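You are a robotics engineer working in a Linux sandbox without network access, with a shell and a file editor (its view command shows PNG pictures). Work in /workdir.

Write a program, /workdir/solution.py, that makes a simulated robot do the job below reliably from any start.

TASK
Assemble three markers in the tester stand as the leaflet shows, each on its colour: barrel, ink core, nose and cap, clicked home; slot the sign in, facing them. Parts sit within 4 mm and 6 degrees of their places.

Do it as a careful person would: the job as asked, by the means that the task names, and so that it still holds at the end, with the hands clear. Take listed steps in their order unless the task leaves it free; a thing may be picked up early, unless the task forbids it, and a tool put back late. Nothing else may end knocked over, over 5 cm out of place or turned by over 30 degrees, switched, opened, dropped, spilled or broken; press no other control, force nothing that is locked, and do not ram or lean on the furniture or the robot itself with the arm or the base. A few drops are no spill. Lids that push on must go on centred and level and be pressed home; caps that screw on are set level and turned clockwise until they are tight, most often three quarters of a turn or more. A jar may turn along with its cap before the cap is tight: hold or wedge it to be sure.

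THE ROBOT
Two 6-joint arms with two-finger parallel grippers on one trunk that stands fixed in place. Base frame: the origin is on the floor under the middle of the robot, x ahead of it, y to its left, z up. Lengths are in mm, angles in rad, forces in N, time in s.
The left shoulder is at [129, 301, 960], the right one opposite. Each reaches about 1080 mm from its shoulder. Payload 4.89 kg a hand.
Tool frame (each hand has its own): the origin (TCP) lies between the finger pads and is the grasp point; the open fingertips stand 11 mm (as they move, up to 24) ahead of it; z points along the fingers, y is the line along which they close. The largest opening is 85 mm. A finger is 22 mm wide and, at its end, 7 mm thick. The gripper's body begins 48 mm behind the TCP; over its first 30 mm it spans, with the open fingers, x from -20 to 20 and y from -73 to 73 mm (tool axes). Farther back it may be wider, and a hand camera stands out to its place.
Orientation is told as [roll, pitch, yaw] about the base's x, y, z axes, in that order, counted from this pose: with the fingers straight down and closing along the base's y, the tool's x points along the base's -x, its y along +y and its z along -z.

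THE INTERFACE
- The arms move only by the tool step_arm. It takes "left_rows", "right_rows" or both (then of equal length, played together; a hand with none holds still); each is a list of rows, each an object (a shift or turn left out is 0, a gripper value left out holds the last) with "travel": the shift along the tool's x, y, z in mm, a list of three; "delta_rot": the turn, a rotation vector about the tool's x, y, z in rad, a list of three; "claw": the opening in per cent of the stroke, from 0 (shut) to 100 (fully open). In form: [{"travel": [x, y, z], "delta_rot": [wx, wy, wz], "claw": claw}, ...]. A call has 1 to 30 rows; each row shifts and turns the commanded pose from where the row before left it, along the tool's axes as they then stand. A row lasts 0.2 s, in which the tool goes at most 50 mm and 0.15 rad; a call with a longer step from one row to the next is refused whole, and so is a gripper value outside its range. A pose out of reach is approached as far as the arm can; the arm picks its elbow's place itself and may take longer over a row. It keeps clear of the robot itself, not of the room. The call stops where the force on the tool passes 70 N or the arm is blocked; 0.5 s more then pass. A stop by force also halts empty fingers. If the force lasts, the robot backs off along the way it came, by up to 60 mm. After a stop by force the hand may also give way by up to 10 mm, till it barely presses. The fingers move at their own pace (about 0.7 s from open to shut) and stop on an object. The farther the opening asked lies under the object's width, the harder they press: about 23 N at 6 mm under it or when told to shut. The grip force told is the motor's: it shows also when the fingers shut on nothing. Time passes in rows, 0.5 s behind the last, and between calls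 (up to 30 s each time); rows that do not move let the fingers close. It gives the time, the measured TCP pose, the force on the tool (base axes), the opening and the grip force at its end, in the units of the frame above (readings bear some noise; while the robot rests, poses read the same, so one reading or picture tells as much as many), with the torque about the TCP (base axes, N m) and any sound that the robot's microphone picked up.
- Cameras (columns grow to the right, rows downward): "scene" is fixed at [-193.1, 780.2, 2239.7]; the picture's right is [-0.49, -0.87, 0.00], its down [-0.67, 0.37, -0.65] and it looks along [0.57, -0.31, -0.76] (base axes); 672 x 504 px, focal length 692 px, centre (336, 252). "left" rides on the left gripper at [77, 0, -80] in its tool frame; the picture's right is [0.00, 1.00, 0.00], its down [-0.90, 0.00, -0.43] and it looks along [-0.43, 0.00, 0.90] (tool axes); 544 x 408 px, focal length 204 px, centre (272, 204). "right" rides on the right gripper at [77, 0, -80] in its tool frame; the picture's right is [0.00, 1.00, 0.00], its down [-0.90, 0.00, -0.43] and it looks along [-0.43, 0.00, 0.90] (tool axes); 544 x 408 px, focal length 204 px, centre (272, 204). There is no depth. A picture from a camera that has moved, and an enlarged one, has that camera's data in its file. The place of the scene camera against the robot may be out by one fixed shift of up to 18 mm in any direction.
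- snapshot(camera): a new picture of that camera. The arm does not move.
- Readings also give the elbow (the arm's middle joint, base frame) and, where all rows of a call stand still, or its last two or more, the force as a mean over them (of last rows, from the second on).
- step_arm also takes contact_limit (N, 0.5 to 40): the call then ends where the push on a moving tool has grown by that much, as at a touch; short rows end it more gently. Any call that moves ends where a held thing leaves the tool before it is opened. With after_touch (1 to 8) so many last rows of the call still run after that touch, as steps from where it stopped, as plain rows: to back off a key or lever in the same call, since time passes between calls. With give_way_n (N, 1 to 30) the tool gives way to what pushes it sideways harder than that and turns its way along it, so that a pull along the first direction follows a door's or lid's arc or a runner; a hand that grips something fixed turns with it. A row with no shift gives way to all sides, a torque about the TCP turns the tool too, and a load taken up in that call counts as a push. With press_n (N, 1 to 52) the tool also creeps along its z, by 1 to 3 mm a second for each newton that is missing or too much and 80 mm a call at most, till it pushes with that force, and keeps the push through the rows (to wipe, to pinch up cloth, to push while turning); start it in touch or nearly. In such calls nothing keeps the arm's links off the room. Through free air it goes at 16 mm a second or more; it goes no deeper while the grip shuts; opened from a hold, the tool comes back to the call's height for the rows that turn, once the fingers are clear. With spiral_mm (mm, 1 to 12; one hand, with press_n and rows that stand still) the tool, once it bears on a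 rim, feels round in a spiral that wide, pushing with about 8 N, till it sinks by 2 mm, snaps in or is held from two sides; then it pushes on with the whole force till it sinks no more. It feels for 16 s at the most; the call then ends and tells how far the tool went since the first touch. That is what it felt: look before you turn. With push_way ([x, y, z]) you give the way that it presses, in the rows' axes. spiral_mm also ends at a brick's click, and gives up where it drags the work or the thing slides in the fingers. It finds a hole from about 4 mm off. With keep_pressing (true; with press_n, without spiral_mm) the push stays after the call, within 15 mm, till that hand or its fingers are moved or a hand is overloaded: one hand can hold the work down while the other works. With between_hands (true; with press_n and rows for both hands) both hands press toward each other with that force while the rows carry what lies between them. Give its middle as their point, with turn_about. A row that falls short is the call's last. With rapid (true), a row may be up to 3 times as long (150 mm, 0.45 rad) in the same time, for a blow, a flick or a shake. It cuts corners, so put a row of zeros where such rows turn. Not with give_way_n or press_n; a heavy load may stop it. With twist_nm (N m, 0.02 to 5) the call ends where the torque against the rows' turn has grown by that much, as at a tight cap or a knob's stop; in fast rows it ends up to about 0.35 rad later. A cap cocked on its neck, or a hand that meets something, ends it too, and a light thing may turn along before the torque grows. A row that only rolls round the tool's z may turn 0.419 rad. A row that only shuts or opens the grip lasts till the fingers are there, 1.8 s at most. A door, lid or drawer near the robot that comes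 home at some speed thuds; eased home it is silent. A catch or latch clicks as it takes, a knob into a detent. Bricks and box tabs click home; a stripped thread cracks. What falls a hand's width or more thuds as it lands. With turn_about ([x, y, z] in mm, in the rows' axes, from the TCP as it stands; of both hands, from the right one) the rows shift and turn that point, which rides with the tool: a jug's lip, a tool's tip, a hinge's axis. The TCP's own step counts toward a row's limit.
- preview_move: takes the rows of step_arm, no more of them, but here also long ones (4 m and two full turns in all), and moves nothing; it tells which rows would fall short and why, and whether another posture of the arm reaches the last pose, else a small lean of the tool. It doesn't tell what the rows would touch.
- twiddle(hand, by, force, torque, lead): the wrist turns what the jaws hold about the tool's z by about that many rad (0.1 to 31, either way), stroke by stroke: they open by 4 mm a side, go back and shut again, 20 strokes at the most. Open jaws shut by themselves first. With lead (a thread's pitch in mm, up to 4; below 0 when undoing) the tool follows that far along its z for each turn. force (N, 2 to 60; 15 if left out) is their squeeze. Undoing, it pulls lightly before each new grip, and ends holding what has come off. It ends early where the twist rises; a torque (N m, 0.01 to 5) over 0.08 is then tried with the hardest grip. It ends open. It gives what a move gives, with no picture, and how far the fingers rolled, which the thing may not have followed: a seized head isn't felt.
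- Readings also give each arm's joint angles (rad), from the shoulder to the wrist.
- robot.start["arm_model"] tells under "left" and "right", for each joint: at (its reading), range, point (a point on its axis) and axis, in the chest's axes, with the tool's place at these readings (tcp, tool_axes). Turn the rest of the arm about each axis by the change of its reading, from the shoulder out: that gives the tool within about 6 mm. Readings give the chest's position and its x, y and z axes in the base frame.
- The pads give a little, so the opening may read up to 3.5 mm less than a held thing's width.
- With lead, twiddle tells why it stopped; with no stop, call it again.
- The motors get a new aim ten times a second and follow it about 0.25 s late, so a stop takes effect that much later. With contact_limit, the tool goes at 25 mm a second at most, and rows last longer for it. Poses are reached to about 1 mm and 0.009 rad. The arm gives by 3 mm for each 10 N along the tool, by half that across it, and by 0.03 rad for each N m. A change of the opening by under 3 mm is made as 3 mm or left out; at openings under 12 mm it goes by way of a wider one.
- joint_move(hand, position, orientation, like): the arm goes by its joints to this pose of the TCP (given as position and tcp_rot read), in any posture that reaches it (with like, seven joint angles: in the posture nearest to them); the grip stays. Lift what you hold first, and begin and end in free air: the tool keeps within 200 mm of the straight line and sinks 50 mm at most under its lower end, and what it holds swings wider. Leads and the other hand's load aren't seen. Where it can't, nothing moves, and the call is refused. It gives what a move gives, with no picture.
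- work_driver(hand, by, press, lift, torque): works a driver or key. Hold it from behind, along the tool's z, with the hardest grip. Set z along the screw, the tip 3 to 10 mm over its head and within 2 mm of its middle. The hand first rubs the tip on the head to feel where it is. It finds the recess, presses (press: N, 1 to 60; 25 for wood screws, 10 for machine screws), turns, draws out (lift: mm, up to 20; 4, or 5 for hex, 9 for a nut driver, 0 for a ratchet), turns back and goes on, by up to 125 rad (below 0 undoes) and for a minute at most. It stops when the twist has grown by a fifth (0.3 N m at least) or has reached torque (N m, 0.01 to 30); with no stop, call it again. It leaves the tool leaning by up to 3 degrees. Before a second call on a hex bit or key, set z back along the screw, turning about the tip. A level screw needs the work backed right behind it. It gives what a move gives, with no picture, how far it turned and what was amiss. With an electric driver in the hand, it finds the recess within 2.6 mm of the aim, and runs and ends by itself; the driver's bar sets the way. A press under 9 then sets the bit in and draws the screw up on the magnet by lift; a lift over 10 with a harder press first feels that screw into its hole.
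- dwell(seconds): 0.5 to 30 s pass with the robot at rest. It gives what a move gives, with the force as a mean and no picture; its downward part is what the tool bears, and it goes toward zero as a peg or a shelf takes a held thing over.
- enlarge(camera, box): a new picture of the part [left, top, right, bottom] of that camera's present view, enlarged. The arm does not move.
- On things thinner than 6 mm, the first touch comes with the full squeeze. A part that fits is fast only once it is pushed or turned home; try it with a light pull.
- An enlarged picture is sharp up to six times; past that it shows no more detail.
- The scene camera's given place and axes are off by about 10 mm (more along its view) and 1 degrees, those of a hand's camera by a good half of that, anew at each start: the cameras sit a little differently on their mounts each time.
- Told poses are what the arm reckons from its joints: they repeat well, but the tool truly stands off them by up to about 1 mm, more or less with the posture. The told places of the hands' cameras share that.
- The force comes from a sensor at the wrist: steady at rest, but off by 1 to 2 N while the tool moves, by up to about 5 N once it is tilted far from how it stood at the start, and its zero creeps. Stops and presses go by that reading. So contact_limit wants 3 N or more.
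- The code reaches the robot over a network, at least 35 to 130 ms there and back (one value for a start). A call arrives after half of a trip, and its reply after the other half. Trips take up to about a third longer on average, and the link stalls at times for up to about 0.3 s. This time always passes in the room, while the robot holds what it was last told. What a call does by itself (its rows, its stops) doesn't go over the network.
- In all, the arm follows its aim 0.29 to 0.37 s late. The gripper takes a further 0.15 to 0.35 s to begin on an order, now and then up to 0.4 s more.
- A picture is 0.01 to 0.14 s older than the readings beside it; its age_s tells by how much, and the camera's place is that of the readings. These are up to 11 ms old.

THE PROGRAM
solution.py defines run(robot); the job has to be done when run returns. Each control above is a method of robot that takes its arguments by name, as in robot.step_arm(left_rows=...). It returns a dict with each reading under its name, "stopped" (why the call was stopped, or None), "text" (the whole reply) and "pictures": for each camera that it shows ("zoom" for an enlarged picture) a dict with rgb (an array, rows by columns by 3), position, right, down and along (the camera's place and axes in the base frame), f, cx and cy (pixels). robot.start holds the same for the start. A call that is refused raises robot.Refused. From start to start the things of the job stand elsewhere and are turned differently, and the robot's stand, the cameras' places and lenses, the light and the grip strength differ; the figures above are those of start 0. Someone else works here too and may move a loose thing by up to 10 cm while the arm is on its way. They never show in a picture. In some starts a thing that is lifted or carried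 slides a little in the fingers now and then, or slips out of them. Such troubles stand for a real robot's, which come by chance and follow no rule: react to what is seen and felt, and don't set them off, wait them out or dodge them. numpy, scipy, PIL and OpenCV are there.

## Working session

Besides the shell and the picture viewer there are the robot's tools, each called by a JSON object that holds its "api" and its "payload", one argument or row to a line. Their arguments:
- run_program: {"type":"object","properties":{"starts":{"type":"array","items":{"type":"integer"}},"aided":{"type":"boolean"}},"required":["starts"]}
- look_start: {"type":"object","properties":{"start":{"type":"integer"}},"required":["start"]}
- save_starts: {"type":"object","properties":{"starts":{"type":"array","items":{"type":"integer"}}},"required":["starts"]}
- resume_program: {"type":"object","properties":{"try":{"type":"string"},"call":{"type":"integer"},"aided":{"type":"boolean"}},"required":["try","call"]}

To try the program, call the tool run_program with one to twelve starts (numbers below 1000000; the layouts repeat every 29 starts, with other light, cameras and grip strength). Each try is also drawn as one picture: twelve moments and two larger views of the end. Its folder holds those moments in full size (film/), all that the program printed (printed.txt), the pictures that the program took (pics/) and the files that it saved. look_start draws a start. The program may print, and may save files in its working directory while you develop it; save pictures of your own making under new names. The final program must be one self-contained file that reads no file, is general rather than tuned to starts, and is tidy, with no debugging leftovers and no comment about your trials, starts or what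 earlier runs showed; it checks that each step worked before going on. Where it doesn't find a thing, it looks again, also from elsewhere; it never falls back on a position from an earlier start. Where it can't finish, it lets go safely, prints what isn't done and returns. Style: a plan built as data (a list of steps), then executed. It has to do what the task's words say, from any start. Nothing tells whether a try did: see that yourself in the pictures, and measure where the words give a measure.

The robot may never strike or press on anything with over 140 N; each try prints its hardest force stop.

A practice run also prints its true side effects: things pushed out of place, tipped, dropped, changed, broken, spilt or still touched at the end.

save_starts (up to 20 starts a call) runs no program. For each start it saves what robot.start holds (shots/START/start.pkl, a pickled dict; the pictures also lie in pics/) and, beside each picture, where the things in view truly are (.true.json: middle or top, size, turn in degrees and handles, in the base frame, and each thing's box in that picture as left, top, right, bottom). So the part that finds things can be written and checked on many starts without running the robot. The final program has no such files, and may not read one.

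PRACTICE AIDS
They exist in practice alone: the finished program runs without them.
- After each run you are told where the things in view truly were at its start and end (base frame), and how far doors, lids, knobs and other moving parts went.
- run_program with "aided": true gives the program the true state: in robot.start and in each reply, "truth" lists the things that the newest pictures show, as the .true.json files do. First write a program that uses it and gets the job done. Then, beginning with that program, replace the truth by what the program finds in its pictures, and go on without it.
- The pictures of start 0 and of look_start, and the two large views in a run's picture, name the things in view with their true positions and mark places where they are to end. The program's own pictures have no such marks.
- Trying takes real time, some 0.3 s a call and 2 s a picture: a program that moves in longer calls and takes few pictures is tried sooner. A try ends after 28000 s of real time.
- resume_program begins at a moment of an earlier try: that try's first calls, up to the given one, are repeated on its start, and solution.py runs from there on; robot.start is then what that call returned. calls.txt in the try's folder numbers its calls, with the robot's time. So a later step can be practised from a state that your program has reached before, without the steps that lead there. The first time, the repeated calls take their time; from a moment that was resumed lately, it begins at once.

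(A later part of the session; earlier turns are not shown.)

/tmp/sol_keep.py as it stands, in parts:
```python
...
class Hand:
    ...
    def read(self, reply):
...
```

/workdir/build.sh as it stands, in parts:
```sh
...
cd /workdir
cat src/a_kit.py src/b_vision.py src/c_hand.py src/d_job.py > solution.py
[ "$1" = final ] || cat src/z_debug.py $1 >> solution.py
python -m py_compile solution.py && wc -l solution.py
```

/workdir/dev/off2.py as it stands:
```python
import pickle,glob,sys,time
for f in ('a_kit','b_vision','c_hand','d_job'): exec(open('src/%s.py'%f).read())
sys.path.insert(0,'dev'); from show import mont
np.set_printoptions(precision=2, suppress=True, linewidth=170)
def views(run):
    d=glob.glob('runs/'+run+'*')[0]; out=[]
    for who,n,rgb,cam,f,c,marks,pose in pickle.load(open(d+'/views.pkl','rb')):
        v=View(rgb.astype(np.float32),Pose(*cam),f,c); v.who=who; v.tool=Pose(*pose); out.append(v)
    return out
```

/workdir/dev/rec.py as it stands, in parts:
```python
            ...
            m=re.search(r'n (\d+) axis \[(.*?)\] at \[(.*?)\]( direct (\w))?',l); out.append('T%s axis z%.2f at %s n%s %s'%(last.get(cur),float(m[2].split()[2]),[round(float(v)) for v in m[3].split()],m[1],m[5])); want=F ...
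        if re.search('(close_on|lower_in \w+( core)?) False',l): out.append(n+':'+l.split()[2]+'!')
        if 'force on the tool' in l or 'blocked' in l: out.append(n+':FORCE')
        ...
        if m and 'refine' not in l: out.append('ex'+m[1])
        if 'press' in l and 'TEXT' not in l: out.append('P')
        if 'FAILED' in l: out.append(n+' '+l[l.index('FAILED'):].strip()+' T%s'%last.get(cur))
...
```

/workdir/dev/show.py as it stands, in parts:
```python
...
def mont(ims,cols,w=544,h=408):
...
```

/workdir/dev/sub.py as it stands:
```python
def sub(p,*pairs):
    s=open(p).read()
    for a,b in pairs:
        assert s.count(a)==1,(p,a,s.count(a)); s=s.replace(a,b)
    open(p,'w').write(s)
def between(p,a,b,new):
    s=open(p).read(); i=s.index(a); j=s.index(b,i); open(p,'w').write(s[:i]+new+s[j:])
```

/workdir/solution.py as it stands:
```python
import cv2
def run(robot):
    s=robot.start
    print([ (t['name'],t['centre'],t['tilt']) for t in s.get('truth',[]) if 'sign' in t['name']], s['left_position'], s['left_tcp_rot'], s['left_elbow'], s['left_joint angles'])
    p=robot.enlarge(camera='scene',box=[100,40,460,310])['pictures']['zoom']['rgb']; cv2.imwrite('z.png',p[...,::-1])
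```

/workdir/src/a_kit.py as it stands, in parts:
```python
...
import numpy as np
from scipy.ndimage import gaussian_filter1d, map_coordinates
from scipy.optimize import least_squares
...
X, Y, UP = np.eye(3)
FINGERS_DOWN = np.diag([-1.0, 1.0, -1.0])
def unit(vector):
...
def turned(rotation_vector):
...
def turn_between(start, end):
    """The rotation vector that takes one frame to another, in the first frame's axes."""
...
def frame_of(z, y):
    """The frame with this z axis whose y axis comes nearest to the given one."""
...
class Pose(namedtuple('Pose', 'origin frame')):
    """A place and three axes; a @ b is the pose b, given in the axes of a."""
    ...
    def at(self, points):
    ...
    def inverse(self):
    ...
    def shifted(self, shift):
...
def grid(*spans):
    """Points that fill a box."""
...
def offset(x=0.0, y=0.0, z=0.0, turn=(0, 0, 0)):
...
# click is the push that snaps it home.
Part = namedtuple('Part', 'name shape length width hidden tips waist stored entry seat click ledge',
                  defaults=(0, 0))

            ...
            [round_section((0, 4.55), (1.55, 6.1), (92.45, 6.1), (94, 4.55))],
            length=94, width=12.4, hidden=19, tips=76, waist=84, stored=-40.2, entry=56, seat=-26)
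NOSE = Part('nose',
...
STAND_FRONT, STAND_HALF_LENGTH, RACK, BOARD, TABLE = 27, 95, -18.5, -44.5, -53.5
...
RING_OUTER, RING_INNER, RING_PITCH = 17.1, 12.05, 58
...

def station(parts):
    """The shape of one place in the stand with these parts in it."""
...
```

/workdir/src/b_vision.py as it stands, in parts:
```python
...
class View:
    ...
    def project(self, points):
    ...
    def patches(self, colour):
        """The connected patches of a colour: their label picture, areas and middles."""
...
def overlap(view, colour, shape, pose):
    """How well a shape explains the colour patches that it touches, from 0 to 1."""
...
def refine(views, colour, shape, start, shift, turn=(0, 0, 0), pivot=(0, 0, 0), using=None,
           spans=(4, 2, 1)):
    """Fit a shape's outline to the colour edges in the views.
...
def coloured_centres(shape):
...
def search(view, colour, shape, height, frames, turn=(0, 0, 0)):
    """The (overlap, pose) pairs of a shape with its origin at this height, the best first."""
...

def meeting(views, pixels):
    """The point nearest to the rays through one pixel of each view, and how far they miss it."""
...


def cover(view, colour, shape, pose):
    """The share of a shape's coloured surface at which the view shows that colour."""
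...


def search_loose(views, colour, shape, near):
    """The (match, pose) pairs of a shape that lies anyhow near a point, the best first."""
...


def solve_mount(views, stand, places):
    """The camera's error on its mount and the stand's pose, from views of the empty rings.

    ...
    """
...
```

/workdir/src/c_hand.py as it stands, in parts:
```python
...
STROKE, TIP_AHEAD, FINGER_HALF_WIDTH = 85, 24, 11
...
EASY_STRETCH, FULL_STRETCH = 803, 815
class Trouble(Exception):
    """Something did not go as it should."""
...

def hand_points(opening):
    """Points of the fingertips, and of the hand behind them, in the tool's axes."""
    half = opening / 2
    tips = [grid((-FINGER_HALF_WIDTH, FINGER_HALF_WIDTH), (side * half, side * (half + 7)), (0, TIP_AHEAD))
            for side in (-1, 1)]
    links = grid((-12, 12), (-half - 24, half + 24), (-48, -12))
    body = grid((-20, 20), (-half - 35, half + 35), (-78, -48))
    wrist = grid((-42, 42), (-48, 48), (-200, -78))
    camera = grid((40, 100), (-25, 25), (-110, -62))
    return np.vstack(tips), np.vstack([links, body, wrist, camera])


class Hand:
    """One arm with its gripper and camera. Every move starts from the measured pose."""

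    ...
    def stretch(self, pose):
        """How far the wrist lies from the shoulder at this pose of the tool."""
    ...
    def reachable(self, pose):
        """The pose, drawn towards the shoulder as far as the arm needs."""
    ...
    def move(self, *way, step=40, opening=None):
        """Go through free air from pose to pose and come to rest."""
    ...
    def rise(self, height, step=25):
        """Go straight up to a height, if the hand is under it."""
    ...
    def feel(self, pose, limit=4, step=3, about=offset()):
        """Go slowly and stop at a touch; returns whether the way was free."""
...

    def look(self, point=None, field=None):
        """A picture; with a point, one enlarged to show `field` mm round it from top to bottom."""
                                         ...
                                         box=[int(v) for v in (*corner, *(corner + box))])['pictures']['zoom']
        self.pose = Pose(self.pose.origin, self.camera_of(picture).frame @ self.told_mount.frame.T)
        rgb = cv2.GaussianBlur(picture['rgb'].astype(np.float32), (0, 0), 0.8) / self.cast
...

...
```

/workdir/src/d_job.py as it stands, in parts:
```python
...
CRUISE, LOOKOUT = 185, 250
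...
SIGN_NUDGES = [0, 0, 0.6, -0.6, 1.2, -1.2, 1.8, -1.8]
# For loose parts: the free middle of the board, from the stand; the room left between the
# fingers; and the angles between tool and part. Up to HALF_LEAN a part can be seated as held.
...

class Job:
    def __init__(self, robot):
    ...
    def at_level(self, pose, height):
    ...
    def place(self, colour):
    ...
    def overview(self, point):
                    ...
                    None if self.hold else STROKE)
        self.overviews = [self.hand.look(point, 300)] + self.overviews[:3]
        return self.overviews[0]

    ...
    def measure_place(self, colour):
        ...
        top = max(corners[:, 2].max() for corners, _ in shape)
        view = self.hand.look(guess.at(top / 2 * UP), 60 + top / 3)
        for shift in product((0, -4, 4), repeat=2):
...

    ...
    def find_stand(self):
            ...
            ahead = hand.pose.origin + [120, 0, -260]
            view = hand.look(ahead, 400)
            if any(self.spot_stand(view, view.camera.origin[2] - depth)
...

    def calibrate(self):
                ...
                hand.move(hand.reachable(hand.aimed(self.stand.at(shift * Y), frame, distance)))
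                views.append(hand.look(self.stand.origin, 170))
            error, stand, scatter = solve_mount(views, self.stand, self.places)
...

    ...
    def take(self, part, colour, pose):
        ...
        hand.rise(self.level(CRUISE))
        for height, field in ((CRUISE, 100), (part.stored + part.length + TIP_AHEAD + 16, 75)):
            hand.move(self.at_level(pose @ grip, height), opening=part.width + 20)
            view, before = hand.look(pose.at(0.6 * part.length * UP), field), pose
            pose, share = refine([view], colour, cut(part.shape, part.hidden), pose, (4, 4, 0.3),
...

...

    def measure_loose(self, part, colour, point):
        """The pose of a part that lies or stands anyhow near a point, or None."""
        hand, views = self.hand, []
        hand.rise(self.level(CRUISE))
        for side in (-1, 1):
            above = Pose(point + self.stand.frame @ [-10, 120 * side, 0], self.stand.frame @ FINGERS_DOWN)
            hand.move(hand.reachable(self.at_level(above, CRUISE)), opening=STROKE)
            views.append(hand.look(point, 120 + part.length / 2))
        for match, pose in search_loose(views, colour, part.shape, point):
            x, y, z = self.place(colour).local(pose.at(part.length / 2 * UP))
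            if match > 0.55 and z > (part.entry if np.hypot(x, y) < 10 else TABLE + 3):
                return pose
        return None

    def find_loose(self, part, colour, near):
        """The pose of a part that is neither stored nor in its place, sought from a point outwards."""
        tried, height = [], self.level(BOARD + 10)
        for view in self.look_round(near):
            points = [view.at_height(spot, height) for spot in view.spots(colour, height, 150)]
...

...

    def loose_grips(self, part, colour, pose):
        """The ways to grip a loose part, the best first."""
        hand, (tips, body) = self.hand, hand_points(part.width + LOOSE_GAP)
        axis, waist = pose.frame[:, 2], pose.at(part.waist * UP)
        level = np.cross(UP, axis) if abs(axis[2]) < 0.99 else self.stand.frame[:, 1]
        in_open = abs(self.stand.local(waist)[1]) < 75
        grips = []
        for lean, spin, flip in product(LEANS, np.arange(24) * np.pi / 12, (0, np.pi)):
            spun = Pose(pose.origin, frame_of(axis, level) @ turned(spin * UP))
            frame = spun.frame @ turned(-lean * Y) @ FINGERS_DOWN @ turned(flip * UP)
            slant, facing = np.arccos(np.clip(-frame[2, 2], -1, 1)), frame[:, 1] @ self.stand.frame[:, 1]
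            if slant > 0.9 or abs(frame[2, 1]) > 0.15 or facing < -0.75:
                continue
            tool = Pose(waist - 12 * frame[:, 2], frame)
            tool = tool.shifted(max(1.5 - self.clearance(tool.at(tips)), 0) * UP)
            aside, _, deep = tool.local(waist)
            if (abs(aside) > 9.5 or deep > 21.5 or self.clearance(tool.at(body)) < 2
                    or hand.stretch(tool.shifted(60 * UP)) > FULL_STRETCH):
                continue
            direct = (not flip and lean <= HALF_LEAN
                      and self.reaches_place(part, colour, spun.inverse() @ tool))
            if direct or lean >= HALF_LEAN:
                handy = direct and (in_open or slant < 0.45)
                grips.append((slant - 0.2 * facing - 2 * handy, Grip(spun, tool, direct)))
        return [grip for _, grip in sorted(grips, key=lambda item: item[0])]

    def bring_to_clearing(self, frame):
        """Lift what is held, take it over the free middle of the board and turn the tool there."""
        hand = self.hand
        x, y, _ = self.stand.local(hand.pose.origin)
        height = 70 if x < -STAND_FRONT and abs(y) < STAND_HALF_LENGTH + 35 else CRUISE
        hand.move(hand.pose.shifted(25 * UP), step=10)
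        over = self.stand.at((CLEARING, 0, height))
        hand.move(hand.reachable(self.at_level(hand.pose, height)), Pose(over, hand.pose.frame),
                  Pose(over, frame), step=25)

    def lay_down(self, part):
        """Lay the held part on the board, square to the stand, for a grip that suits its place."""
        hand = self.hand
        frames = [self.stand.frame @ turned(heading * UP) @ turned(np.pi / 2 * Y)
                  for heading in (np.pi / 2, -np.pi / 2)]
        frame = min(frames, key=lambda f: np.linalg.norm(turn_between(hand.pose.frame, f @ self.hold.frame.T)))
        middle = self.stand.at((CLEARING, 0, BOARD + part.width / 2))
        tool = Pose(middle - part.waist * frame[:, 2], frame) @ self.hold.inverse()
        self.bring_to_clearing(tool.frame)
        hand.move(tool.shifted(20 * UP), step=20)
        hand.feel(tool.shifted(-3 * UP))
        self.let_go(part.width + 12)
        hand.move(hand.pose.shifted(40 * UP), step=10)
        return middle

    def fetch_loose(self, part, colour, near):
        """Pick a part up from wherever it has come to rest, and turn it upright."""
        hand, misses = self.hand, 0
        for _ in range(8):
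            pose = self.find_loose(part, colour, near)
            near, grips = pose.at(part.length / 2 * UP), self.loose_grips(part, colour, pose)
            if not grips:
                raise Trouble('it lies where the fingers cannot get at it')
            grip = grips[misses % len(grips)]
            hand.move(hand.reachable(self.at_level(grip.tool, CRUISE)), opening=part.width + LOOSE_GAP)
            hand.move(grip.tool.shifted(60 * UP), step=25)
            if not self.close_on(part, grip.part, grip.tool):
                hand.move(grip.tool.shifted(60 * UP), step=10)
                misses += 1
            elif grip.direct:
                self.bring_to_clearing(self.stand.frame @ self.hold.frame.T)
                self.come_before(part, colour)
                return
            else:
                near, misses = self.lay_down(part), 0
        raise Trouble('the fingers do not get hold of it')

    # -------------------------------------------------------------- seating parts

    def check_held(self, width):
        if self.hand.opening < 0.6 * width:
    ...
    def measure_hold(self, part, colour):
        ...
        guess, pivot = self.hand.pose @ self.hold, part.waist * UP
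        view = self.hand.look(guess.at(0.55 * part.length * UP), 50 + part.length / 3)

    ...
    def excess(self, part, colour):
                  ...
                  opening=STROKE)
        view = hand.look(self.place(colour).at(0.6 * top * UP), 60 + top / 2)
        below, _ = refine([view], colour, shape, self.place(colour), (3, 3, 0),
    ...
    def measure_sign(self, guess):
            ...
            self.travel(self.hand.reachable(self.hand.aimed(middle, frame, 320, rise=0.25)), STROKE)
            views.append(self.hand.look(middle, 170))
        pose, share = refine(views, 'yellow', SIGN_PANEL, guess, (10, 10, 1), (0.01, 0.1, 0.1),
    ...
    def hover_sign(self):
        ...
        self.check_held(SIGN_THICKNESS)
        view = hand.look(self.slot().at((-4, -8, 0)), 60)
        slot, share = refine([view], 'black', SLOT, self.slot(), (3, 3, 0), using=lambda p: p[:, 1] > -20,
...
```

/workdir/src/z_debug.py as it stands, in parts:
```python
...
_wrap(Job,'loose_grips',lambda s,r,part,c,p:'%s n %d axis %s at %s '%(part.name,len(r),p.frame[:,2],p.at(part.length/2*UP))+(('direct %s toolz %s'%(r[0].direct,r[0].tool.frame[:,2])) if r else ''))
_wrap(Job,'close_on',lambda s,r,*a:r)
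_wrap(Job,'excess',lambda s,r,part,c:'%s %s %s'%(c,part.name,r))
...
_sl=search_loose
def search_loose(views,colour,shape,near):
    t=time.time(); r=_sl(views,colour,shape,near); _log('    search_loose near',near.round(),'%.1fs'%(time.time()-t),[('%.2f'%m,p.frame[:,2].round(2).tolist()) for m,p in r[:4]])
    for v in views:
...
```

{"api": "resume_program", "payload": {
  "try": "017_start14",
  "call": 230,
  "aided": true
}}

```text
start 14: the program ran to its end; ended at 408 s after 1 calls; force stops 0; side effects: jumbo core red is still touched; picture: runs/018_start14/film.png
truly, at the start (base frame, mm): red marker barrel middle [820.0, 500.0, 796.0], turned -90.0 degrees; red ink core middle [745.0, 580.0, 800.0], turned -90.0 degrees; green marker barrel middle [670.0, 500.0, 796.0], turned -90.0 degrees; green ink core middle [820.0, 580.0, 800.0], turned -90.0 degrees; blue marker barrel middle [745.0, 500.0, 796.0], turned -90.0 degrees; blue ink core middle [670.0, 580.0, 800.0], turned -90.0 degrees; tester sign middle [896.0, 527.0, 844.0], turned -90.0 degrees; red marker nose middle [820.0, 100.0, 783.0], turned -90.0 degrees; red jumbo cap middle [670.0, 20.0, 782.0], turned -90.0 degrees; green marker nose middle [745.0, 100.0, 783.0], turned -90.0 degrees; green jumbo cap middle [820.0, 20.0, 782.0], turned -90.0 degrees; blue marker nose middle [670.0, 100.0, 783.0], turned -90.0 degrees; blue jumbo cap middle [745.0, 20.0, 782.0], turned -90.0 degrees
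truly, at the end (base frame, mm): red marker barrel middle [844.0, 358.0, 806.0], turned 113.0 degrees; red ink core middle [729.0, 263.0, 775.0], turned 0.0 degrees; green marker barrel middle [844.0, 299.0, 806.0], turned -91.0 degrees; green ink core middle [820.0, 580.0, 800.0], turned -90.0 degrees; blue marker barrel middle [844.0, 242.0, 806.0], turned 15.0 degrees; blue ink core middle [670.0, 580.0, 800.0], turned -90.0 degrees; tester sign middle [896.0, 527.0, 844.0], turned -90.0 degrees; red marker nose middle [820.0, 100.0, 783.0], turned -90.0 degrees; red jumbo cap middle [670.0, 20.0, 782.0], turned -90.0 degrees; green marker nose middle [745.0, 100.0, 783.0], turned -90.0 degrees; green jumbo cap middle [820.0, 20.0, 782.0], turned -90.0 degrees; blue marker nose middle [670.0, 100.0, 783.0], turned -90.0 degrees; blue jumbo cap middle [745.0, 20.0, 782.0], turned -90.0 degrees; marker kit board middle [785.0, 300.0, 757.0], turned -90.0 degrees; tester stand middle [863.0, 300.0, 771.0], turned -90.0 degrees
[('tester sign', [896.0, 527.0, 844.0], 4)] [728.7, 283.9, 782.6] [-0.004, -0.782, 1.573] [375.0, 333.0, 1231.1] [0.248, 0.878, 0.0, 1.398, 2.042, 2.325, 1.909]
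```

View /workdir/runs/018_start14/z.png

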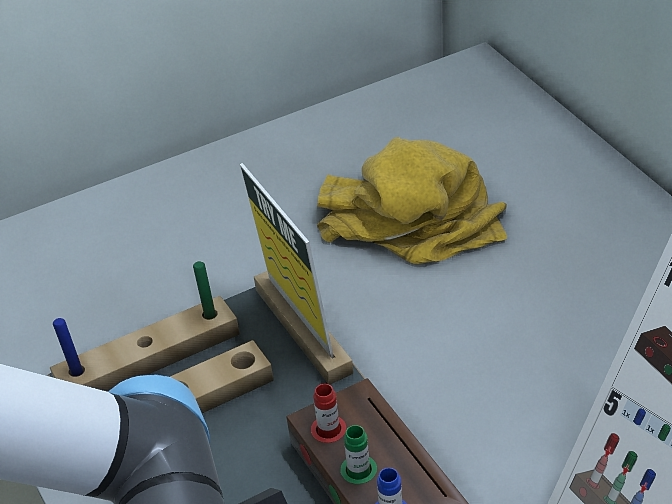

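```bash
cd /workdir && cp /tmp/sol_keep.py solution.py; sed -n '/#22[0-9] /p' runs/017_start14/log.txt | cut -c1-200
```

```text
 391.5 #222    feel True err [ 0.12 -0.22 -0.83] F [-3.4  0.8  0.7] w 24.3
 397.0 #226    settle err [-0.48  0.08 -0.03] deg [ 0.02 -0.16  0.16] stretch 685
 398.4 #227    grip 0 w 12.0 f 34.9
 398.4 #227    close_on True
 398.4 #228       TRUTH red ink core [777.0, 406.0, 821.0] 0 -90.0
 400.2 #229       TRUTH red ink core [730.0, 279.0, 854.0] 90 -1.0
```

```bash
cd /workdir && grep "TRUTH red ink\|TRUTH green ink" runs/017_start14/log.txt | awk '{print $4,$7,$8,$9,$10}' | tail -32 | xargs; grep -A0 "look .* measure_\(loose\|hold\)" runs/017_start14/log.txt | awk '$2~/#(23[0-9]|24[0-9]|25[0-9])/{print $2,$4,$5}' | xargs; python - <<'EOF'
exec(open('dev/off2.py').read())
V=views('017_start14')
ims=[V[i].rgb for i in (62,63,64)]
sc=cv2.imread('runs/018_start14/z.png')
import glob
ims=[np.clip(i*1.3,0,255).astype('uint8') for i in ims]
L=[v for v in V if v.who=='overview']
cv2.imwrite('v/a.png',mont(ims,3,540,405)[...,::-1])
EOF
ls v | head -40
```

```text
red [778.0, 406.0, 796.0] 0 red [777.0, 406.0, 821.0] 0 red [730.0, 279.0, 854.0] 90 red [729.0, 263.0, 775.0] 90 red [729.0, 263.0, 765.0] 90 red [729.0, 264.0, 755.0] 90 red [729.0, 264.0, 780.0] 90 red [749.0, 300.0, 818.0] 179 red [779.0, 358.0, 931.0] 180 red [851.0, 358.0, 931.0] 180 red [844.0, 358.0, 899.0] 180 red [845.0, 358.0, 831.0] 180 red [844.0, 358.0, 814.0] 180 green [820.0, 580.0, 832.0] 0 green [797.0, 494.0, 822.0] 4 green [794.0, 441.0, 769.0] 108 green [794.0, 441.0, 794.0] 108 green [729.0, 327.0, 846.0] 89 green [729.0, 337.0, 774.0] 89 green [729.0, 337.0, 757.0] 89 green [729.0, 337.0, 755.0] 90 green [730.0, 337.0, 780.0] 90 green [729.0, 261.0, 843.0] 91 green [728.0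, 262.0, 775.0] 91 green [729.0, 263.0, 755.0] 90 green [729.0, 263.0, 780.0] 90 green [750.0, 300.0, 818.0] 180 green [779.0, 300.0, 931.0] 180 green [853.0, 300.0, 931.0] 180 green [844.0, 299.0, 898.0] 180 green [843.0, 299.0, 832.0] 180 green [843.0, 299.0, 814.0] 180
#238 62 measure_loose #240 63 measure_loose #250 64 measure_hold
a.png
b.png
sc0.png
sc1.png
sc2.png
sc3.png
sc4.png
```

View /workdir/v/a.png

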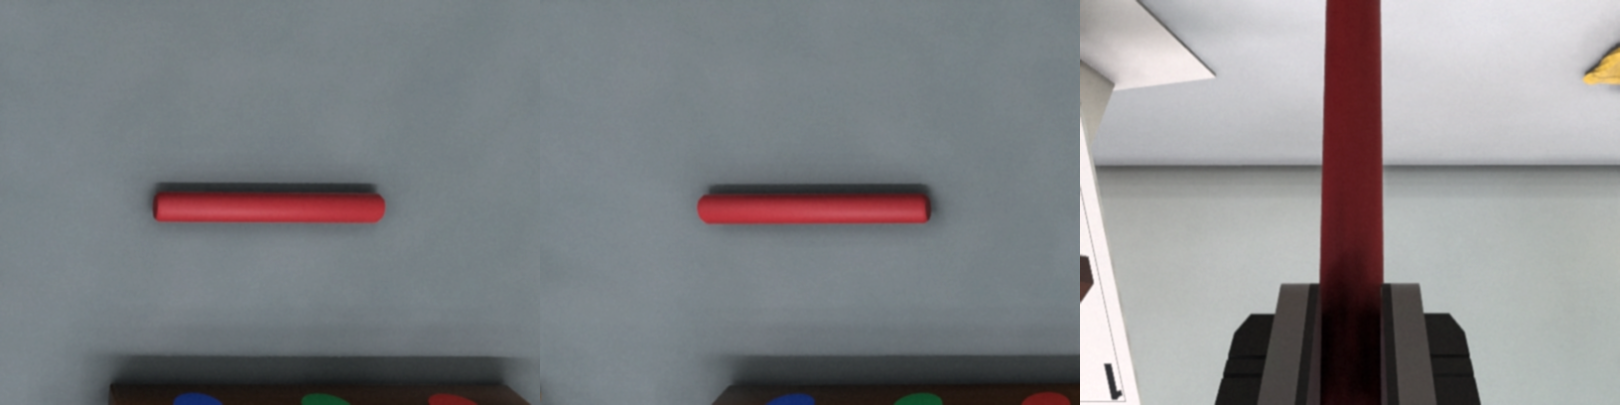

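```bash
cd /workdir && python - <<'EOF'
exec(open('dev/sub.py').read())
J='src/d_job.py'; V='src/b_vision.py'; H='src/c_hand.py'; K='src/a_kit.py'
sub(K,("import gaussian_filter1d, map_coordinates","import gaussian_filter1d, label, map_coordinates"))
between(V,"def meeting(","def cover(",'''def lumps(views, colour, cells):
    """The middles of the largest bodies of a colour in a block of cells, from views round it."""
    solid = np.all([map_coordinates(view.patches(colour)[0], view.project(cells).T[::-1], order=0).T > 0
                    for view in views], axis=0)
    bodies, _ = label(solid)
    sizes = np.bincount(bodies.ravel())[1:]
    return [cells[bodies == body + 1].mean(0) for body in np.argsort(-sizes)[:3] if sizes[body] > 40]


''')
between(V,"def search_loose(","def solve_mount(",'''def search_loose(views, colour, shape, cells):
    """The (match, pose) pairs of a shape that lies anyhow within a block of cells, the best first."""
    frames = [turned(heading * UP) @ turned(tilt * Y) for tilt in np.arange(7) * np.pi / 6
              for heading in np.arange(12 if np.sin(tilt) > 0.1 else 1) * np.pi / 6]
    centres, found = coloured_centres(shape), []
    for point in lumps(views, colour, cells):
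        guesses = [Pose(point - frame @ centre, frame) for frame in frames for centre in centres]
        guesses.sort(key=lambda guess: -sum(overlap(view, colour, shape, guess) for view in views))
        for guess, along in product(guesses[:4], (0, -10, 10)):
            pose, share = refine(views, colour, shape, guess @ offset(z=along), (10, 10, 10),
                                 (0.3, 0.3, 0), np.mean(centres, 0), spans=(8, 5, 3, 2, 1))
            found.append((share * min(cover(view, colour, shape, pose) for view in views), pose))
    return sorted(found, key=lambda item: -item[0])


''')
between(H,"    def look(self,","        self.pose = Pose(self.pose.origin, self.camera_of",'''    def look(self, points, margin):
        """A picture, enlarged to show one or more points with a margin round them."""
        focal, centre, size = self.lens
        local = (self.pose @ self.mount).local(np.atleast_2d(points))
        scale = focal / np.maximum(local[:, 2:], 30)
        low, high = ((local[:, :2] - margin) * scale).min(0), ((local[:, :2] + margin) * scale).max(0)
        box = np.array(size) * np.clip(((high - low) / size).max(), 1 / 6, 1)
        corner = np.clip(centre + (low + high - box) / 2, 0, size - box)
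        picture = self.robot.enlarge(camera=self.side,
                                     box=[int(v) for v in (*corner, *(corner + box))])['pictures']['zoom']
''')
between(H,"def hand_points(","class Hand:",'''def hand_points(opening):
    """Points of the fingertips, and of the hand behind them, in the tool's axes."""
    half = opening / 2
    tips = [grid((-FINGER_HALF_WIDTH, FINGER_HALF_WIDTH), (side * half, side * (half + 7)), (0, TIP_AHEAD))
            for side in (-1, 1)]
    rest = [grid((-x, x), (-y, y), z) for x, y, z in (
        (9, half + 14, (-12, 10)), (12, half + 24, (-48, -14)), (20, half + 35, (-78, -48)),
        (39, 45, (-180, -78)), (55, 55, (-300, -180)))]
    camera = grid((40, 100), (-25, 25), (-110, -62))
    return np.vstack(tips), np.vstack(rest + [camera])


''')
sub(J,
("self.hand.look(point, 300)","self.hand.look(point, 150)"),
("self.hand.look(guess.at(top / 2 * UP), 60 + top / 3)","self.hand.look(guess.at([0 * UP, top * UP]), 26)"),
("hand.look(ahead, 400)","hand.look(ahead, 200)"),
("hand.look(self.stand.origin, 170)","hand.look(self.stand.origin, 85)"),
("for height, field in ((CRUISE, 100), (part.stored + part.length + TIP_AHEAD + 16, 75)):","for height, margin in ((CRUISE, 50), (part.stored + part.length + TIP_AHEAD + 16, 38)):"),
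("hand.look(pose.at(0.6 * part.length * UP), field)","hand.look(pose.at(0.6 * part.length * UP), margin)"),
("self.hand.look(guess.at(0.55 * part.length * UP), 50 + part.length / 3)","self.hand.look(guess.at([0 * UP, part.length * UP]), 22)"),
("hand.look(self.place(colour).at(0.6 * top * UP), 60 + top / 2)","hand.look(self.place(colour).at([0 * UP, top * UP]), 28)"),
("self.hand.look(middle, 170)","self.hand.look(middle, 85)"),
("(-4, -8, 0)), 60)","(-4, -8, 0)), 30)"),
)
between(J,"    def measure_loose(","    def find_loose(",'''    def measure_loose(self, part, colour, point):
        """The pose of a part that lies or stands anyhow near a point, or None."""
        hand, views = self.hand, []
        hand.rise(self.level(CRUISE))
        for side in (-1, 1):
            above = Pose(point + self.stand.frame @ [-10, 120 * side, 0], self.stand.frame @ FINGERS_DOWN)
            hand.move(hand.reachable(self.at_level(above, CRUISE + 20)), opening=STROKE)
            views.append(hand.look([point, point + (part.length + 30) * UP], 85))
        cells = point + np.moveaxis(np.mgrid[-90:90:3, -90:90:3, -21:130:3], 0, -1)
        x, y, z = np.moveaxis(self.place(colour).local(cells), -1, 0)
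        cells[(np.hypot(x, y) < RING_OUTER + 2) & (z < part.entry + 12)] = np.nan
        for match, pose in search_loose(views, colour, part.shape, cells):
            x, y, z = self.place(colour).local(pose.at(part.length / 2 * UP))
            if match > 0.55 and z > (part.entry if np.hypot(x, y) < 10 else TABLE + 3):
                return pose
        return None

''')
between(J,"    def loose_grips(","    def bring_to_clearing(",'''    def loose_grips(self, part, colour, pose):
        """The ways to grip a loose part, the best first."""
        axis, grips = pose.frame[:, 2], []
        level = np.cross(UP, axis) if abs(axis[2]) < 0.99 else self.stand.frame[:, 1]
        in_open = abs(self.stand.local(pose.at(part.waist * UP))[1]) < 75
        for lean, spin, flip in product(LEANS, np.arange(24) * np.pi / 12, (0, np.pi)):
            spun = Pose(pose.origin, frame_of(axis, level) @ turned(spin * UP))
            frame = spun.frame @ turned(-lean * Y) @ FINGERS_DOWN @ turned(flip * UP)
            slant, facing = np.arccos(np.clip(-frame[2, 2], -1, 1)), frame[:, 1] @ self.stand.frame[:, 1]
            if slant > 0.95 or abs(frame[2, 1]) > 0.3 or facing < -0.75:
                continue
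            for height, gap in product((part.waist, part.length / 2, 5, part.length - 5), (12, 6)):
                tool = self.clear_grip(spun.at(height * UP), frame, part.width + gap)
                if tool is None:
                    continue
                direct = (height == part.waist and not flip and lean < 1
                          and self.reaches_place(part, colour, spun.inverse() @ tool))
                if direct or lean > 0.7:
                    cost = slant + 0.5 * lean * direct + 3 * abs(frame[2, 1]) - 0.2 * facing - gap / 12
                    cost += abs(height - part.waist) / 100 - 2 * (direct and (in_open or slant < 0.45))
                    grips.append((cost, Grip(spun, tool, part.width + gap, direct)))
                    break
        return [grip for _, grip in sorted(grips, key=lambda item: item[0])]

    def clear_grip(self, point, frame, opening):
        """The tool's pose with a point between its pads and the hand clear of all, or None."""
        tips, rest = hand_points(opening)
        tool = Pose(point - 12 * frame[:, 2], frame)
        tool = tool.shifted(max(1.5 - self.clearance(tool.at(tips)), 0) * UP)
        aside, _, deep = tool.local(point)
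        if (abs(aside) > 9.5 or deep > 22 or self.clearance(tool.at(rest)) < 1
                or self.hand.stretch(tool.shifted(APPROACH * UP)) > FULL_STRETCH):
            return None
        return tool

    def come_over(self, tool, opening):
        """Bring the hand from above to a little over a low pose."""
        hand = self.hand
        hand.move(hand.reachable(self.at_level(tool, CRUISE)), opening=opening)
        hand.move(tool.shifted(APPROACH * UP), step=25)

    def shove(self, part, pose):
        """Push a part that the fingers cannot get round by one end, out towards the open board."""
        hand, middle, shoves = self.hand, pose.at(part.length / 2 * UP), []
        outwards = unit((self.stand.at((CLEARING, 0, 0)) - middle) * [1, 1, 0])
        for sense, lean, aside in product((1, -1), (0, 0.2, 0.4, 0.6), (0, 4, 8)):
            along = sense * unit(pose.frame[:, 2] * [1, 1, 0])
            across = unit(outwards - along * (along @ outwards))
            closing = along * np.sign(along @ self.stand.frame[:, 1])
            frame = frame_of(-np.cos(lean) * UP - np.sin(lean) * across, closing)
            start = middle - (part.length / 2 + 18) * along + aside * across
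            way = 60 * along + 20 * across
            tool = self.clear_grip(start, frame, 0)
            if tool and self.clear_grip(start + way, frame, 0):
                shoves.append((lean + aside / 20 - way @ outwards / 100, tool, way))
        if not shoves:
            raise Trouble('it lies where the fingers cannot get at it')
        _, tool, way = min(shoves, key=lambda item: item[0])
        self.come_over(tool, 0)
        if hand.feel(tool, limit=6, step=5):
            hand.feel(tool.shifted(way), limit=6, step=4)
        hand.move(hand.pose.shifted(APPROACH * UP), step=10)

    def lies_as_seen(self, part, colour, pose):
        """Whether a look from close by agrees with a pose, down to which end is which."""
        view = self.hand.look(pose.at([0 * UP, part.length * UP]), 22)
        shares = [refine([view], colour, part.shape, guess, (1, 1, 1), (0.02, 0.02, 0), part.length / 2 * UP,
                         spans=(2.5, 1.5, 1))[1] for guess in (pose, end_over_end(part, pose))]
        return shares[0] > 0.5

''')
between(J,"    def lay_down(","    # -------------------------------------------------------------- seating",'''    def lay_down(self, part):
        """Lay the held part on the board, square to the stand; returns where its foot lies."""
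        hand = self.hand
        middle = self.stand @ offset(CLEARING, 0, BOARD + part.width / 2)
        poses = [middle @ offset(turn=heading * UP) @ offset(-part.waist, turn=np.pi / 2 * Y)
                 for heading in (np.pi / 2, -np.pi / 2)]
        tool = min((pose @ self.hold.inverse() for pose in poses),
                   key=lambda tool: np.linalg.norm(turn_between(hand.pose.frame, tool.frame)))
        self.bring_to_clearing(tool.frame)
        hand.move(tool.shifted(20 * UP), step=20)
        hand.feel(tool.shifted(-3 * UP))
        foot = hand.pose.at(self.hold.origin)
        self.let_go(part.width + 12)
        hand.move(hand.pose.shifted(40 * UP), step=10)
        return foot

    def fetch_loose(self, part, colour, near):
        """Pick a part up from wherever it has come to rest, and bring it upright to the stand."""
        hand, misses = self.hand, 0
        for _ in range(10):
            pose = self.find_loose(part, colour, near)
            if part.reversible:
                pose = min(pose, end_over_end(part, pose), key=lambda p: np.linalg.norm(p.origin - near))
            near, grips = pose.origin, self.loose_grips(part, colour, pose)
            if misses >= min(len(grips), 3):
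                self.shove(part, pose)
                misses = 0
                continue
            grip = grips[misses]
            self.come_over(grip.tool, grip.opening)
            if not (self.lies_as_seen(part, colour, pose) and self.close_on(part, grip.part, grip.tool)):
                hand.move(grip.tool.shifted(APPROACH * UP), step=10)
                misses += 1
            elif grip.direct:
                self.bring_to_clearing(self.stand.frame @ self.hold.frame.T)
                self.come_before(part, colour)
                return
            else:
                near, misses = self.lay_down(part), 0
        raise Trouble('the fingers do not get hold of it')

''')
between(J,"# For loose parts:","class Job",'''# For loose parts: the free middle of the board, from the stand; the height from which the
# fingers feel their way down; and the angles to try between the tool and the part's axis.
CLEARING, APPROACH = -115, 50
LEANS = (0, 0.2, 0.4, 0.6, 0.8, 0.95, 1.2, np.pi / 2, 1.95, 2.35)

# A direct grip is one in which the part can be seated without being laid down again.
Grip = namedtuple('Grip', 'part tool opening direct')


''')
sub(K,("click ledge',\n                  defaults=(0, 0))","click ledge reversible',\n                  defaults=(0, 0, False))"),("entry=56, seat=-26)","entry=56, seat=-26,\n            reversible=True)"),
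("def station(",'''def end_over_end(part, pose):
    """The pose of a part that fills the same room the other way round."""
    return pose @ offset(z=part.length, turn=np.pi * Y)


def station('''))
sub(V,('''    solid = np.all([map_coordinates(view.patches(colour)[0], view.project(cells).T[::-1], order=0).T > 0
                    for view in views], axis=0)
''','''    solid = np.isfinite(cells[..., 0])
    for view in views:
        pixels = view.project(cells[solid])
        solid[solid] = map_coordinates(view.patches(colour)[0], pixels.T[::-1], order=0) > 0
'''))
sub('src/z_debug.py',("def search_loose(views,colour,shape,near):\n    t=time.time(); r=_sl(views,colour,shape,near);","def search_loose(views,colour,shape,cells):\n    near=sys._getframe(1).f_locals['point']; t=time.time(); r=_sl(views,colour,shape,cells);"),
("_wrap(Job,'close_on'","_wrap(Job,'shove',lambda s,r,*a:'done')\n_wrap(Job,'close_on'"))
s=open('dev/rec.py').read().replace("        if 'press' in l","        if 'shove done' in l: out.append('SHOVE')\n        if 'refine lies_as_seen' in l: out.append('l'+re.search(r'share (\\S+)',l)[1])\n        if 'press' in l").replace("re.search('(close_on","re.search(r'(close_on")
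open('dev/rec.py','w').write(s)
EOF
./build.sh dev/drop.py
```

```text
1359 solution.py
```

{"api": "run_program", "payload": {
  "starts": [15,21,12],
  "aided": true
}}

```text
start 15: the program ran to its end; ended at 788 s after 501 calls; force stops 0; side effects: none; picture: runs/019_start15/film.png
truly, at the start (base frame, mm): red marker barrel middle [820.0, 500.0, 796.0], turned -90.0 degrees; red ink core middle [745.0, 580.0, 800.0], turned -90.0 degrees; green marker barrel middle [670.0, 500.0, 796.0], turned -90.0 degrees; green ink core middle [820.0, 580.0, 800.0], turned -90.0 degrees; blue marker barrel middle [745.0, 500.0, 796.0], turned -90.0 degrees; blue ink core middle [670.0, 580.0, 800.0], turned -90.0 degrees; tester sign middle [896.0, 527.0, 844.0], turned -90.0 degrees; red marker nose middle [820.0, 100.0, 783.0], turned -90.0 degrees; red jumbo cap middle [670.0, 20.0, 782.0], turned -90.0 degrees; green marker nose middle [745.0, 100.0, 783.0], turned -90.0 degrees; green jumbo cap middle [820.0, 20.0, 782.0], turned -90.0 degrees; blue marker nose middle [670.0, 100.0, 783.0], turned -90.0 degrees; blue jumbo cap middle [745.0, 20.0, 782.0], turned -90.0 degrees; marker kit board middle [785.0, 300.0, 757.0], turned -90.0 degrees
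truly, at the end (base frame, mm): red marker barrel middle [834.0, 359.0, 826.0], turned -90.0 degrees; red ink core middle [745.0, 580.0, 800.0], turned -90.0 degrees; green marker barrel middle [845.0, 300.0, 806.0], turned -96.0 degrees; green ink core middle [844.0, 300.0, 814.0], turned -91.0 degrees; blue marker barrel middle [845.0, 242.0, 806.0], turned -91.0 degrees; blue ink core middle [845.0, 242.0, 814.0], turned -91.0 degrees; tester sign middle [903.0, 527.0, 844.0], turned -90.0 degrees; red marker nose middle [820.0, 100.0, 783.0], turned -90.0 degrees; red jumbo cap middle [670.0, 20.0, 782.0], turned -90.0 degrees; green marker nose middle [845.0, 300.0, 863.0], turned -91.0 degrees; green jumbo cap middle [845.0, 300.0, 876.0], turned -90.0 degrees; blue marker nose middle [845.0, 242.0, 863.0], turned -90.0 degrees; blue jumbo cap middle [845.0, 242.0, 876.0], turned -75.0 degrees; marker kit board middle [785.0, 300.0, 757.0], turned -90.0 degrees; tester stand middle [863.0, 300.0, 771.0], turned -90.0 degrees
The red barrel: dropped on purpose.
FAILED red barrel it is nowhere to be seen
The green barrel: dropped on purpose.
The blue barrel: dropped on purpose.
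The green ink core: dropped on purpose.
The blue ink core: dropped on purpose.
The green nose: dropped on purpose.
The blue nose: dropped on purpose.
The green cap: dropped on purpose.
The blue cap: dropped on purpose.
All steps done.

start 21: the program ran to its end; ended at 1075 s after 661 calls; force stops 0; side effects: none; picture: runs/019_start21/film.png
truly, at the start (base frame, mm): red marker barrel middle [870.0, 450.0, 796.0], turned -90.0 degrees; red ink core middle [795.0, 530.0, 800.0], turned -90.0 degrees; green marker barrel middle [720.0, 450.0, 796.0], turned -90.0 degrees; green ink core middle [870.0, 530.0, 800.0], turned -90.0 degrees; blue marker barrel middle [795.0, 450.0, 796.0], turned -90.0 degrees; blue ink core middle [720.0, 530.0, 800.0], turned -90.0 degrees; tester sign middle [946.0, 477.0, 844.0], turned -90.0 degrees; red marker nose middle [870.0, 50.0, 783.0], turned -90.0 degrees; red jumbo cap middle [720.0, -30.0, 782.0], turned -90.0 degrees; green marker nose middle [795.0, 50.0, 783.0], turned -90.0 degrees; green jumbo cap middle [870.0, -30.0, 782.0], turned -90.0 degrees; blue marker nose middle [720.0, 50.0, 783.0], turned -90.0 degrees; blue jumbo cap middle [795.0, -30.0, 782.0], turned -90.0 degrees
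truly, at the end (base frame, mm): red marker barrel middle [896.0, 308.0, 806.0], turned -90.0 degrees; red ink core middle [896.0, 308.0, 814.0], turned -89.0 degrees; green marker barrel middle [896.0, 250.0, 806.0], turned 74.0 degrees; green ink core middle [897.0, 250.0, 814.0], turned -87.0 degrees; blue marker barrel middle [896.0, 192.0, 806.0], turned -90.0 degrees; blue ink core middle [895.0, 191.0, 814.0], turned -90.0 degrees; tester sign middle [952.0, 477.0, 844.0], turned -90.0 degrees; red marker nose middle [896.0, 308.0, 863.0], turned -89.0 degrees; red jumbo cap middle [896.0, 308.0, 876.0], turned -89.0 degrees; green marker nose middle [896.0, 250.0, 863.0], turned -154.0 degrees; green jumbo cap middle [896.0, 250.0, 876.0], turned -89.0 degrees; blue marker nose middle [896.0, 192.0, 863.0], turned -102.0 degrees; blue jumbo cap middle [896.0, 192.0, 876.0], turned -51.0 degrees; marker kit board middle [835.0, 250.0, 757.0], turned -90.0 degrees; tester stand middle [915.0, 250.0, 771.0], turned -89.0 degrees
The red barrel: dropped on purpose.
The green barrel: dropped on purpose.
The blue barrel: dropped on purpose.
The red ink core: dropped on purpose.
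The green ink core: dropped on purpose.
The blue ink core: dropped on purpose.
The red nose: dropped on purpose.
The green nose: dropped on purpose.
The blue nose: dropped on purpose.
The red cap: dropped on purpose.
The green cap: dropped on purpose.
The blue cap: dropped on purpose.
All steps done.

start 12: the program ran to its end; ended at 857 s after 507 calls; force stops 0; side effects: none; picture: runs/019_start12/film.png
truly, at the start (base frame, mm): red marker barrel middle [820.0, 450.0, 796.0], turned -90.0 degrees; red ink core middle [745.0, 530.0, 800.0], turned -90.0 degrees; green marker barrel middle [670.0, 450.0, 796.0], turned -90.0 degrees; green ink core middle [820.0, 530.0, 800.0], turned -90.0 degrees; blue marker barrel middle [745.0, 450.0, 796.0], turned -90.0 degrees; blue ink core middle [670.0, 530.0, 800.0], turned -90.0 degrees; tester sign middle [896.0, 477.0, 844.0], turned -90.0 degrees; red marker nose middle [820.0, 50.0, 783.0], turned -90.0 degrees; red jumbo cap middle [670.0, -30.0, 782.0], turned -90.0 degrees; green marker nose middle [745.0, 50.0, 783.0], turned -90.0 degrees; green jumbo cap middle [820.0, -30.0, 782.0], turned -90.0 degrees; blue marker nose middle [670.0, 50.0, 783.0], turned -90.0 degrees; blue jumbo cap middle [745.0, -30.0, 782.0], turned -90.0 degrees; marker kit board middle [785.0, 250.0, 757.0], turned -90.0 degrees
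truly, at the end (base frame, mm): red marker barrel middle [844.0, 402.0, 759.0], turned 65.0 degrees; red ink core middle [745.0, 530.0, 800.0], turned -90.0 degrees; green marker barrel middle [843.0, 257.0, 806.0], turned -91.0 degrees; green ink core middle [844.0, 257.0, 814.0], turned -91.0 degrees; blue marker barrel middle [844.0, 200.0, 806.0], turned -48.0 degrees; blue ink core middle [843.0, 199.0, 814.0], turned -91.0 degrees; tester sign middle [903.0, 477.0, 844.0], turned -90.0 degrees; red marker nose middle [820.0, 50.0, 783.0], turned -90.0 degrees; red jumbo cap middle [670.0, -30.0, 782.0], turned -90.0 degrees; green marker nose middle [843.0, 257.0, 863.0], turned -47.0 degrees; green jumbo cap middle [806.0, 291.0, 770.0], turned -75.0 degrees; blue marker nose middle [844.0, 200.0, 863.0], turned -98.0 degrees; blue jumbo cap middle [844.0, 200.0, 876.0], turned -76.0 degrees; marker kit board middle [785.0, 250.0, 757.0], turned -90.0 degrees; tester stand middle [863.0, 258.0, 771.0], turned -91.0 degrees
The red barrel: dropped on purpose.
FAILED red barrel the fingers do not get hold of it
The green barrel: dropped on purpose.
The blue barrel: dropped on purpose.
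The green ink core: dropped on purpose.
The blue ink core: dropped on purpose.
The green nose: dropped on purpose.
The blue nose: dropped on purpose.
The green cap: dropped on purpose.
FAILED green cap it lies where the fingers cannot get at it
The blue cap: dropped on purpose.
All steps done.
```

```bash
cd /workdir && python dev/rec.py 019
```

```text
== runs/019_start12
#18 redbarrel: DROP[779 338 865] s0.87 T[848,401,759] t90 axis z0.00 at [848, 401, 760] n2 F l0.90 l0.44 #42:close_on! s0.75 T[848,401,759] t90 axis z0.01 at [848, 401, 759] n2 F l0.94 l0.44 #54:close_on! s0.77 T[848,401,759] t90 axis z0.00 at [848, 401, 760] n2 F SHOVE s0.75 T[846,402,759] t90 axis z0.01 at [846, 402, 759] n3 F l0.90 l0.45 #78:close_on! s0.76 T[846,402,759] t90 axis z0.01 at [847, 402, 759] n3 F l0.94 l0.44 #90:close_on! s0.77 T[846,402,759] t90 axis z0.00 at [846, 402, 760] n3 F l0.85 l0.36 #102:close_on! s0.76 T[846,402,759] t90 axis z0.01 at [847, 402, 759] n1 F SHOVE s0.78 T[844,402,759] t90 axis z-0.00 at [844, 402, 759] n3 F l0.90 l0.46 #126:close_on! s0.75 T[844,402,759] t90 axis z0.01 at [844, 402, 759] n3 F l0.94 l0.46 #138:close_on! s0.78 T[844,402,759] t90 axis z0.00 at [844, 402, 759] n3 F l0.86 l0.37 #150:close_on! #151 FAILED red barrel the fingers do not get hold of it T[844,402,759] t90
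#152 greenbarrel: DROP[779 370 866] s0.68 T[757,386,792] t0 axis z1.00 at [757, 386, 792] n124 T l0.91 l0.36 ex0.1
#188 bluebarrel: DROP[766 396 866] s0.92 T[713,366,760] t90 axis z-0.01 at [712, 366, 760] n30 F l0.99 l0.41 s0.93 T[723,272,760] t90 axis z-0.00 at [723, 272, 759] n30 T l1.00 l0.38 ex0.2
#247 greencore: DROP[777 315 884] s0.83 T[776,347,796] t0 axis z1.00 at [776, 347, 795] n111 T l0.95 l0.95 ex0.6
#291 bluecore: DROP[772 379 883] s0.82 T[753,408,796] t0 axis z1.00 at [753, 408, 796] n125 T l0.91 l0.91 ex-0.0
#333 greennose: DROP[851 250 923] exNone s0.93 T[792,241,758] t103 axis z-0.23 at [792, 242, 758] n6 F l0.96 l0.10 s0.93 T[728,263,758] t103 axis z-0.24 at [728, 264, 758] n27 T l1.00 l0.15 P ex-0.6
#399 bluenose: DROP[843 191 891] ex0.7 P ex-0.4
#428 greencap: DROP[835 249 961] exNone s0.75 T[804,249,770] t0 axis z1.00 at [804, 249, 770] n0 None SHOVE s0.81 T[806,291,770] t0 axis z1.00 at [806, 292, 770] n0 None #462 FAILED green cap it lies where the fingers cannot get at it T[806,291,770] t0
#462 bluecap: DROP[777 192 927] s0.85 T[780,192,770] t0 axis z1.00 at [779, 192, 770] n60 T l0.98 l0.99 P ex-0.5
== runs/019_start15
#18 redbarrel: DROP[843 358 878] exNone s0.40 s0.31 s0.21 s- s0.29 s0.32 s0.11 s0.31 s- s0.14 s0.28 s0.06 s0.16 s0.36 s0.16 #122 FAILED red barrel it is nowhere to be seen T[832,358,827] t19
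#122 greenbarrel: DROP[843 300 878] exNone s0.37 s0.08 s0.95 T[725,300,760] t90 axis z0.00 at [725, 300, 760] n18 T l0.99 l0.38 ex0.1
#176 bluebarrel: DROP[777 242 930] s0.83 T[777,241,792] t0 axis z1.00 at [777, 241, 792] n123 T l1.00 l0.42 ex0.3
#213 greencore: DROP[833 299 984] exNone s0.62 T[810,300,796] t0 axis z1.00 at [810, 300, 796] n19 T l0.59 l0.59 ex-0.5
#254 bluecore: DROP[778 281 884] s0.94 T[778,313,796] t0 axis z1.00 at [778, 313, 796] n120 T l1.00 l1.00 ex0.0
#295 greennose: DROP[836 299 923] exNone s0.77 T[801,302,771] t0 axis z1.00 at [801, 302, 771] n5 T l0.72 l0.24 P P ex-0.5
#339 bluenose: DROP[778 241 858] s0.89 T[779,241,771] t0 axis z1.00 at [778, 241, 772] n70 T l0.99 l0.07 P ex-0.4
#385 greencap: DROP[779 299 893] s0.79 T[781,301,770] t0 axis z1.00 at [781, 300, 769] n64 T l0.97 l0.99 P ex-0.4
#424 bluecap: DROP[778 180 824] s0.90 T[768,129,770] t0 axis z1.00 at [768, 129, 770] n99 T l0.00 l0.00 s0.93 T[858,150,770] t0 axis z-1.00 at [858, 150, 767] n11 F l0.92 l1.00 s0.83 T[729,290,760] t90 axis z-0.01 at [728, 290, 760] n33 T l0.89 l0.80 P ex-0.4
== runs/019_start21
#17 redbarrel: DROP[872 308 929] exNone s0.29 s0.77 T[840,308,792] t0 axis z1.00 at [841, 308, 791] n105 T l0.93 l0.45 ex0.1
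#63 greenbarrel: DROP[901 249 929] exNone s0.25 s0.43 s0.84 T[809,251,760] t90 axis z-0.02 at [809, 251, 759] n14 F l1.00 l0.34 s0.82 T[782,274,760] t90 axis z0.01 at [782, 273, 759] n33 T l0.99 l0.36 ex0.2
#134 bluebarrel: DROP[828 321 864] s0.75 T[830,367,792] t0 axis z1.00 at [830, 367, 792] n109 T l0.93 l0.39 ex0.5
#172 redcore: DROP[828 360 883] s0.81 T[825,388,796] t0 axis z1.00 at [825, 388, 795] n110 T l1.00 l1.00 ex-1.3
#211 greencore: DROP[828 361 884] s0.76 T[834,390,796] t0 axis z1.00 at [834, 390, 795] n102 T l0.90 l0.90 ex-1.0
#247 bluecore: DROP[826 359 883] s0.90 T[826,372,796] t0 axis z1.00 at [826, 372, 795] n88 T l1.00 l1.00 ex-1.0
#285 rednose: DROP[825 276 811] s0.88 T[827,224,771] t0 axis z1.00 at [827, 224, 771] n75 T l1.00 l0.12 P #324:lower_in! P #335:lower_in! P ex-0.9
#347 greennose: DROP[829 249 810] s0.94 T[840,246,758] t103 axis z-0.24 at [840, 246, 757] n6 F l1.00 l0.08 s0.90 T[780,266,758] t103 axis z-0.27 at [780, 266, 757] n27 T l1.00 l0.15 P #404:lower_in! P #412:lower_in! P #420:lower_in! P #428:lower_in! P #436:lower_in! P #444:lower_in! P ex-0.9
#457 bluenose: DROP[872 192 922] exNone s0.87 T[852,192,771] t0 axis z1.00 at [852, 192, 771] n1 F l0.72 l0.24 #488:close_on! s0.89 T[850,193,771] t0 axis z1.00 at [850, 193, 771] n6 T l0.71 l0.14 P ex-0.8
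#517 redcap: DROP[830 308 873] s0.95 T[830,302,770] t0 axis z1.00 at [830, 302, 769] n65 T l0.98 l1.00 P ex-0.8
#562 greencap: DROP[825 249 859] s0.86 T[829,227,770] t0 axis z1.00 at [829, 227, 769] n68 T l0.89 l0.85 P ex-0.9
#600 bluecap: DROP[830 192 824] s0.97 T[831,137,770] t0 axis z-1.00 at [831, 136, 767] n19 F l0.74 l0.81 s0.84 T[788,259,760] t90 axis z0.03 at [788, 259, 760] n34 T l0.83 l0.72 P ex-0.5
```

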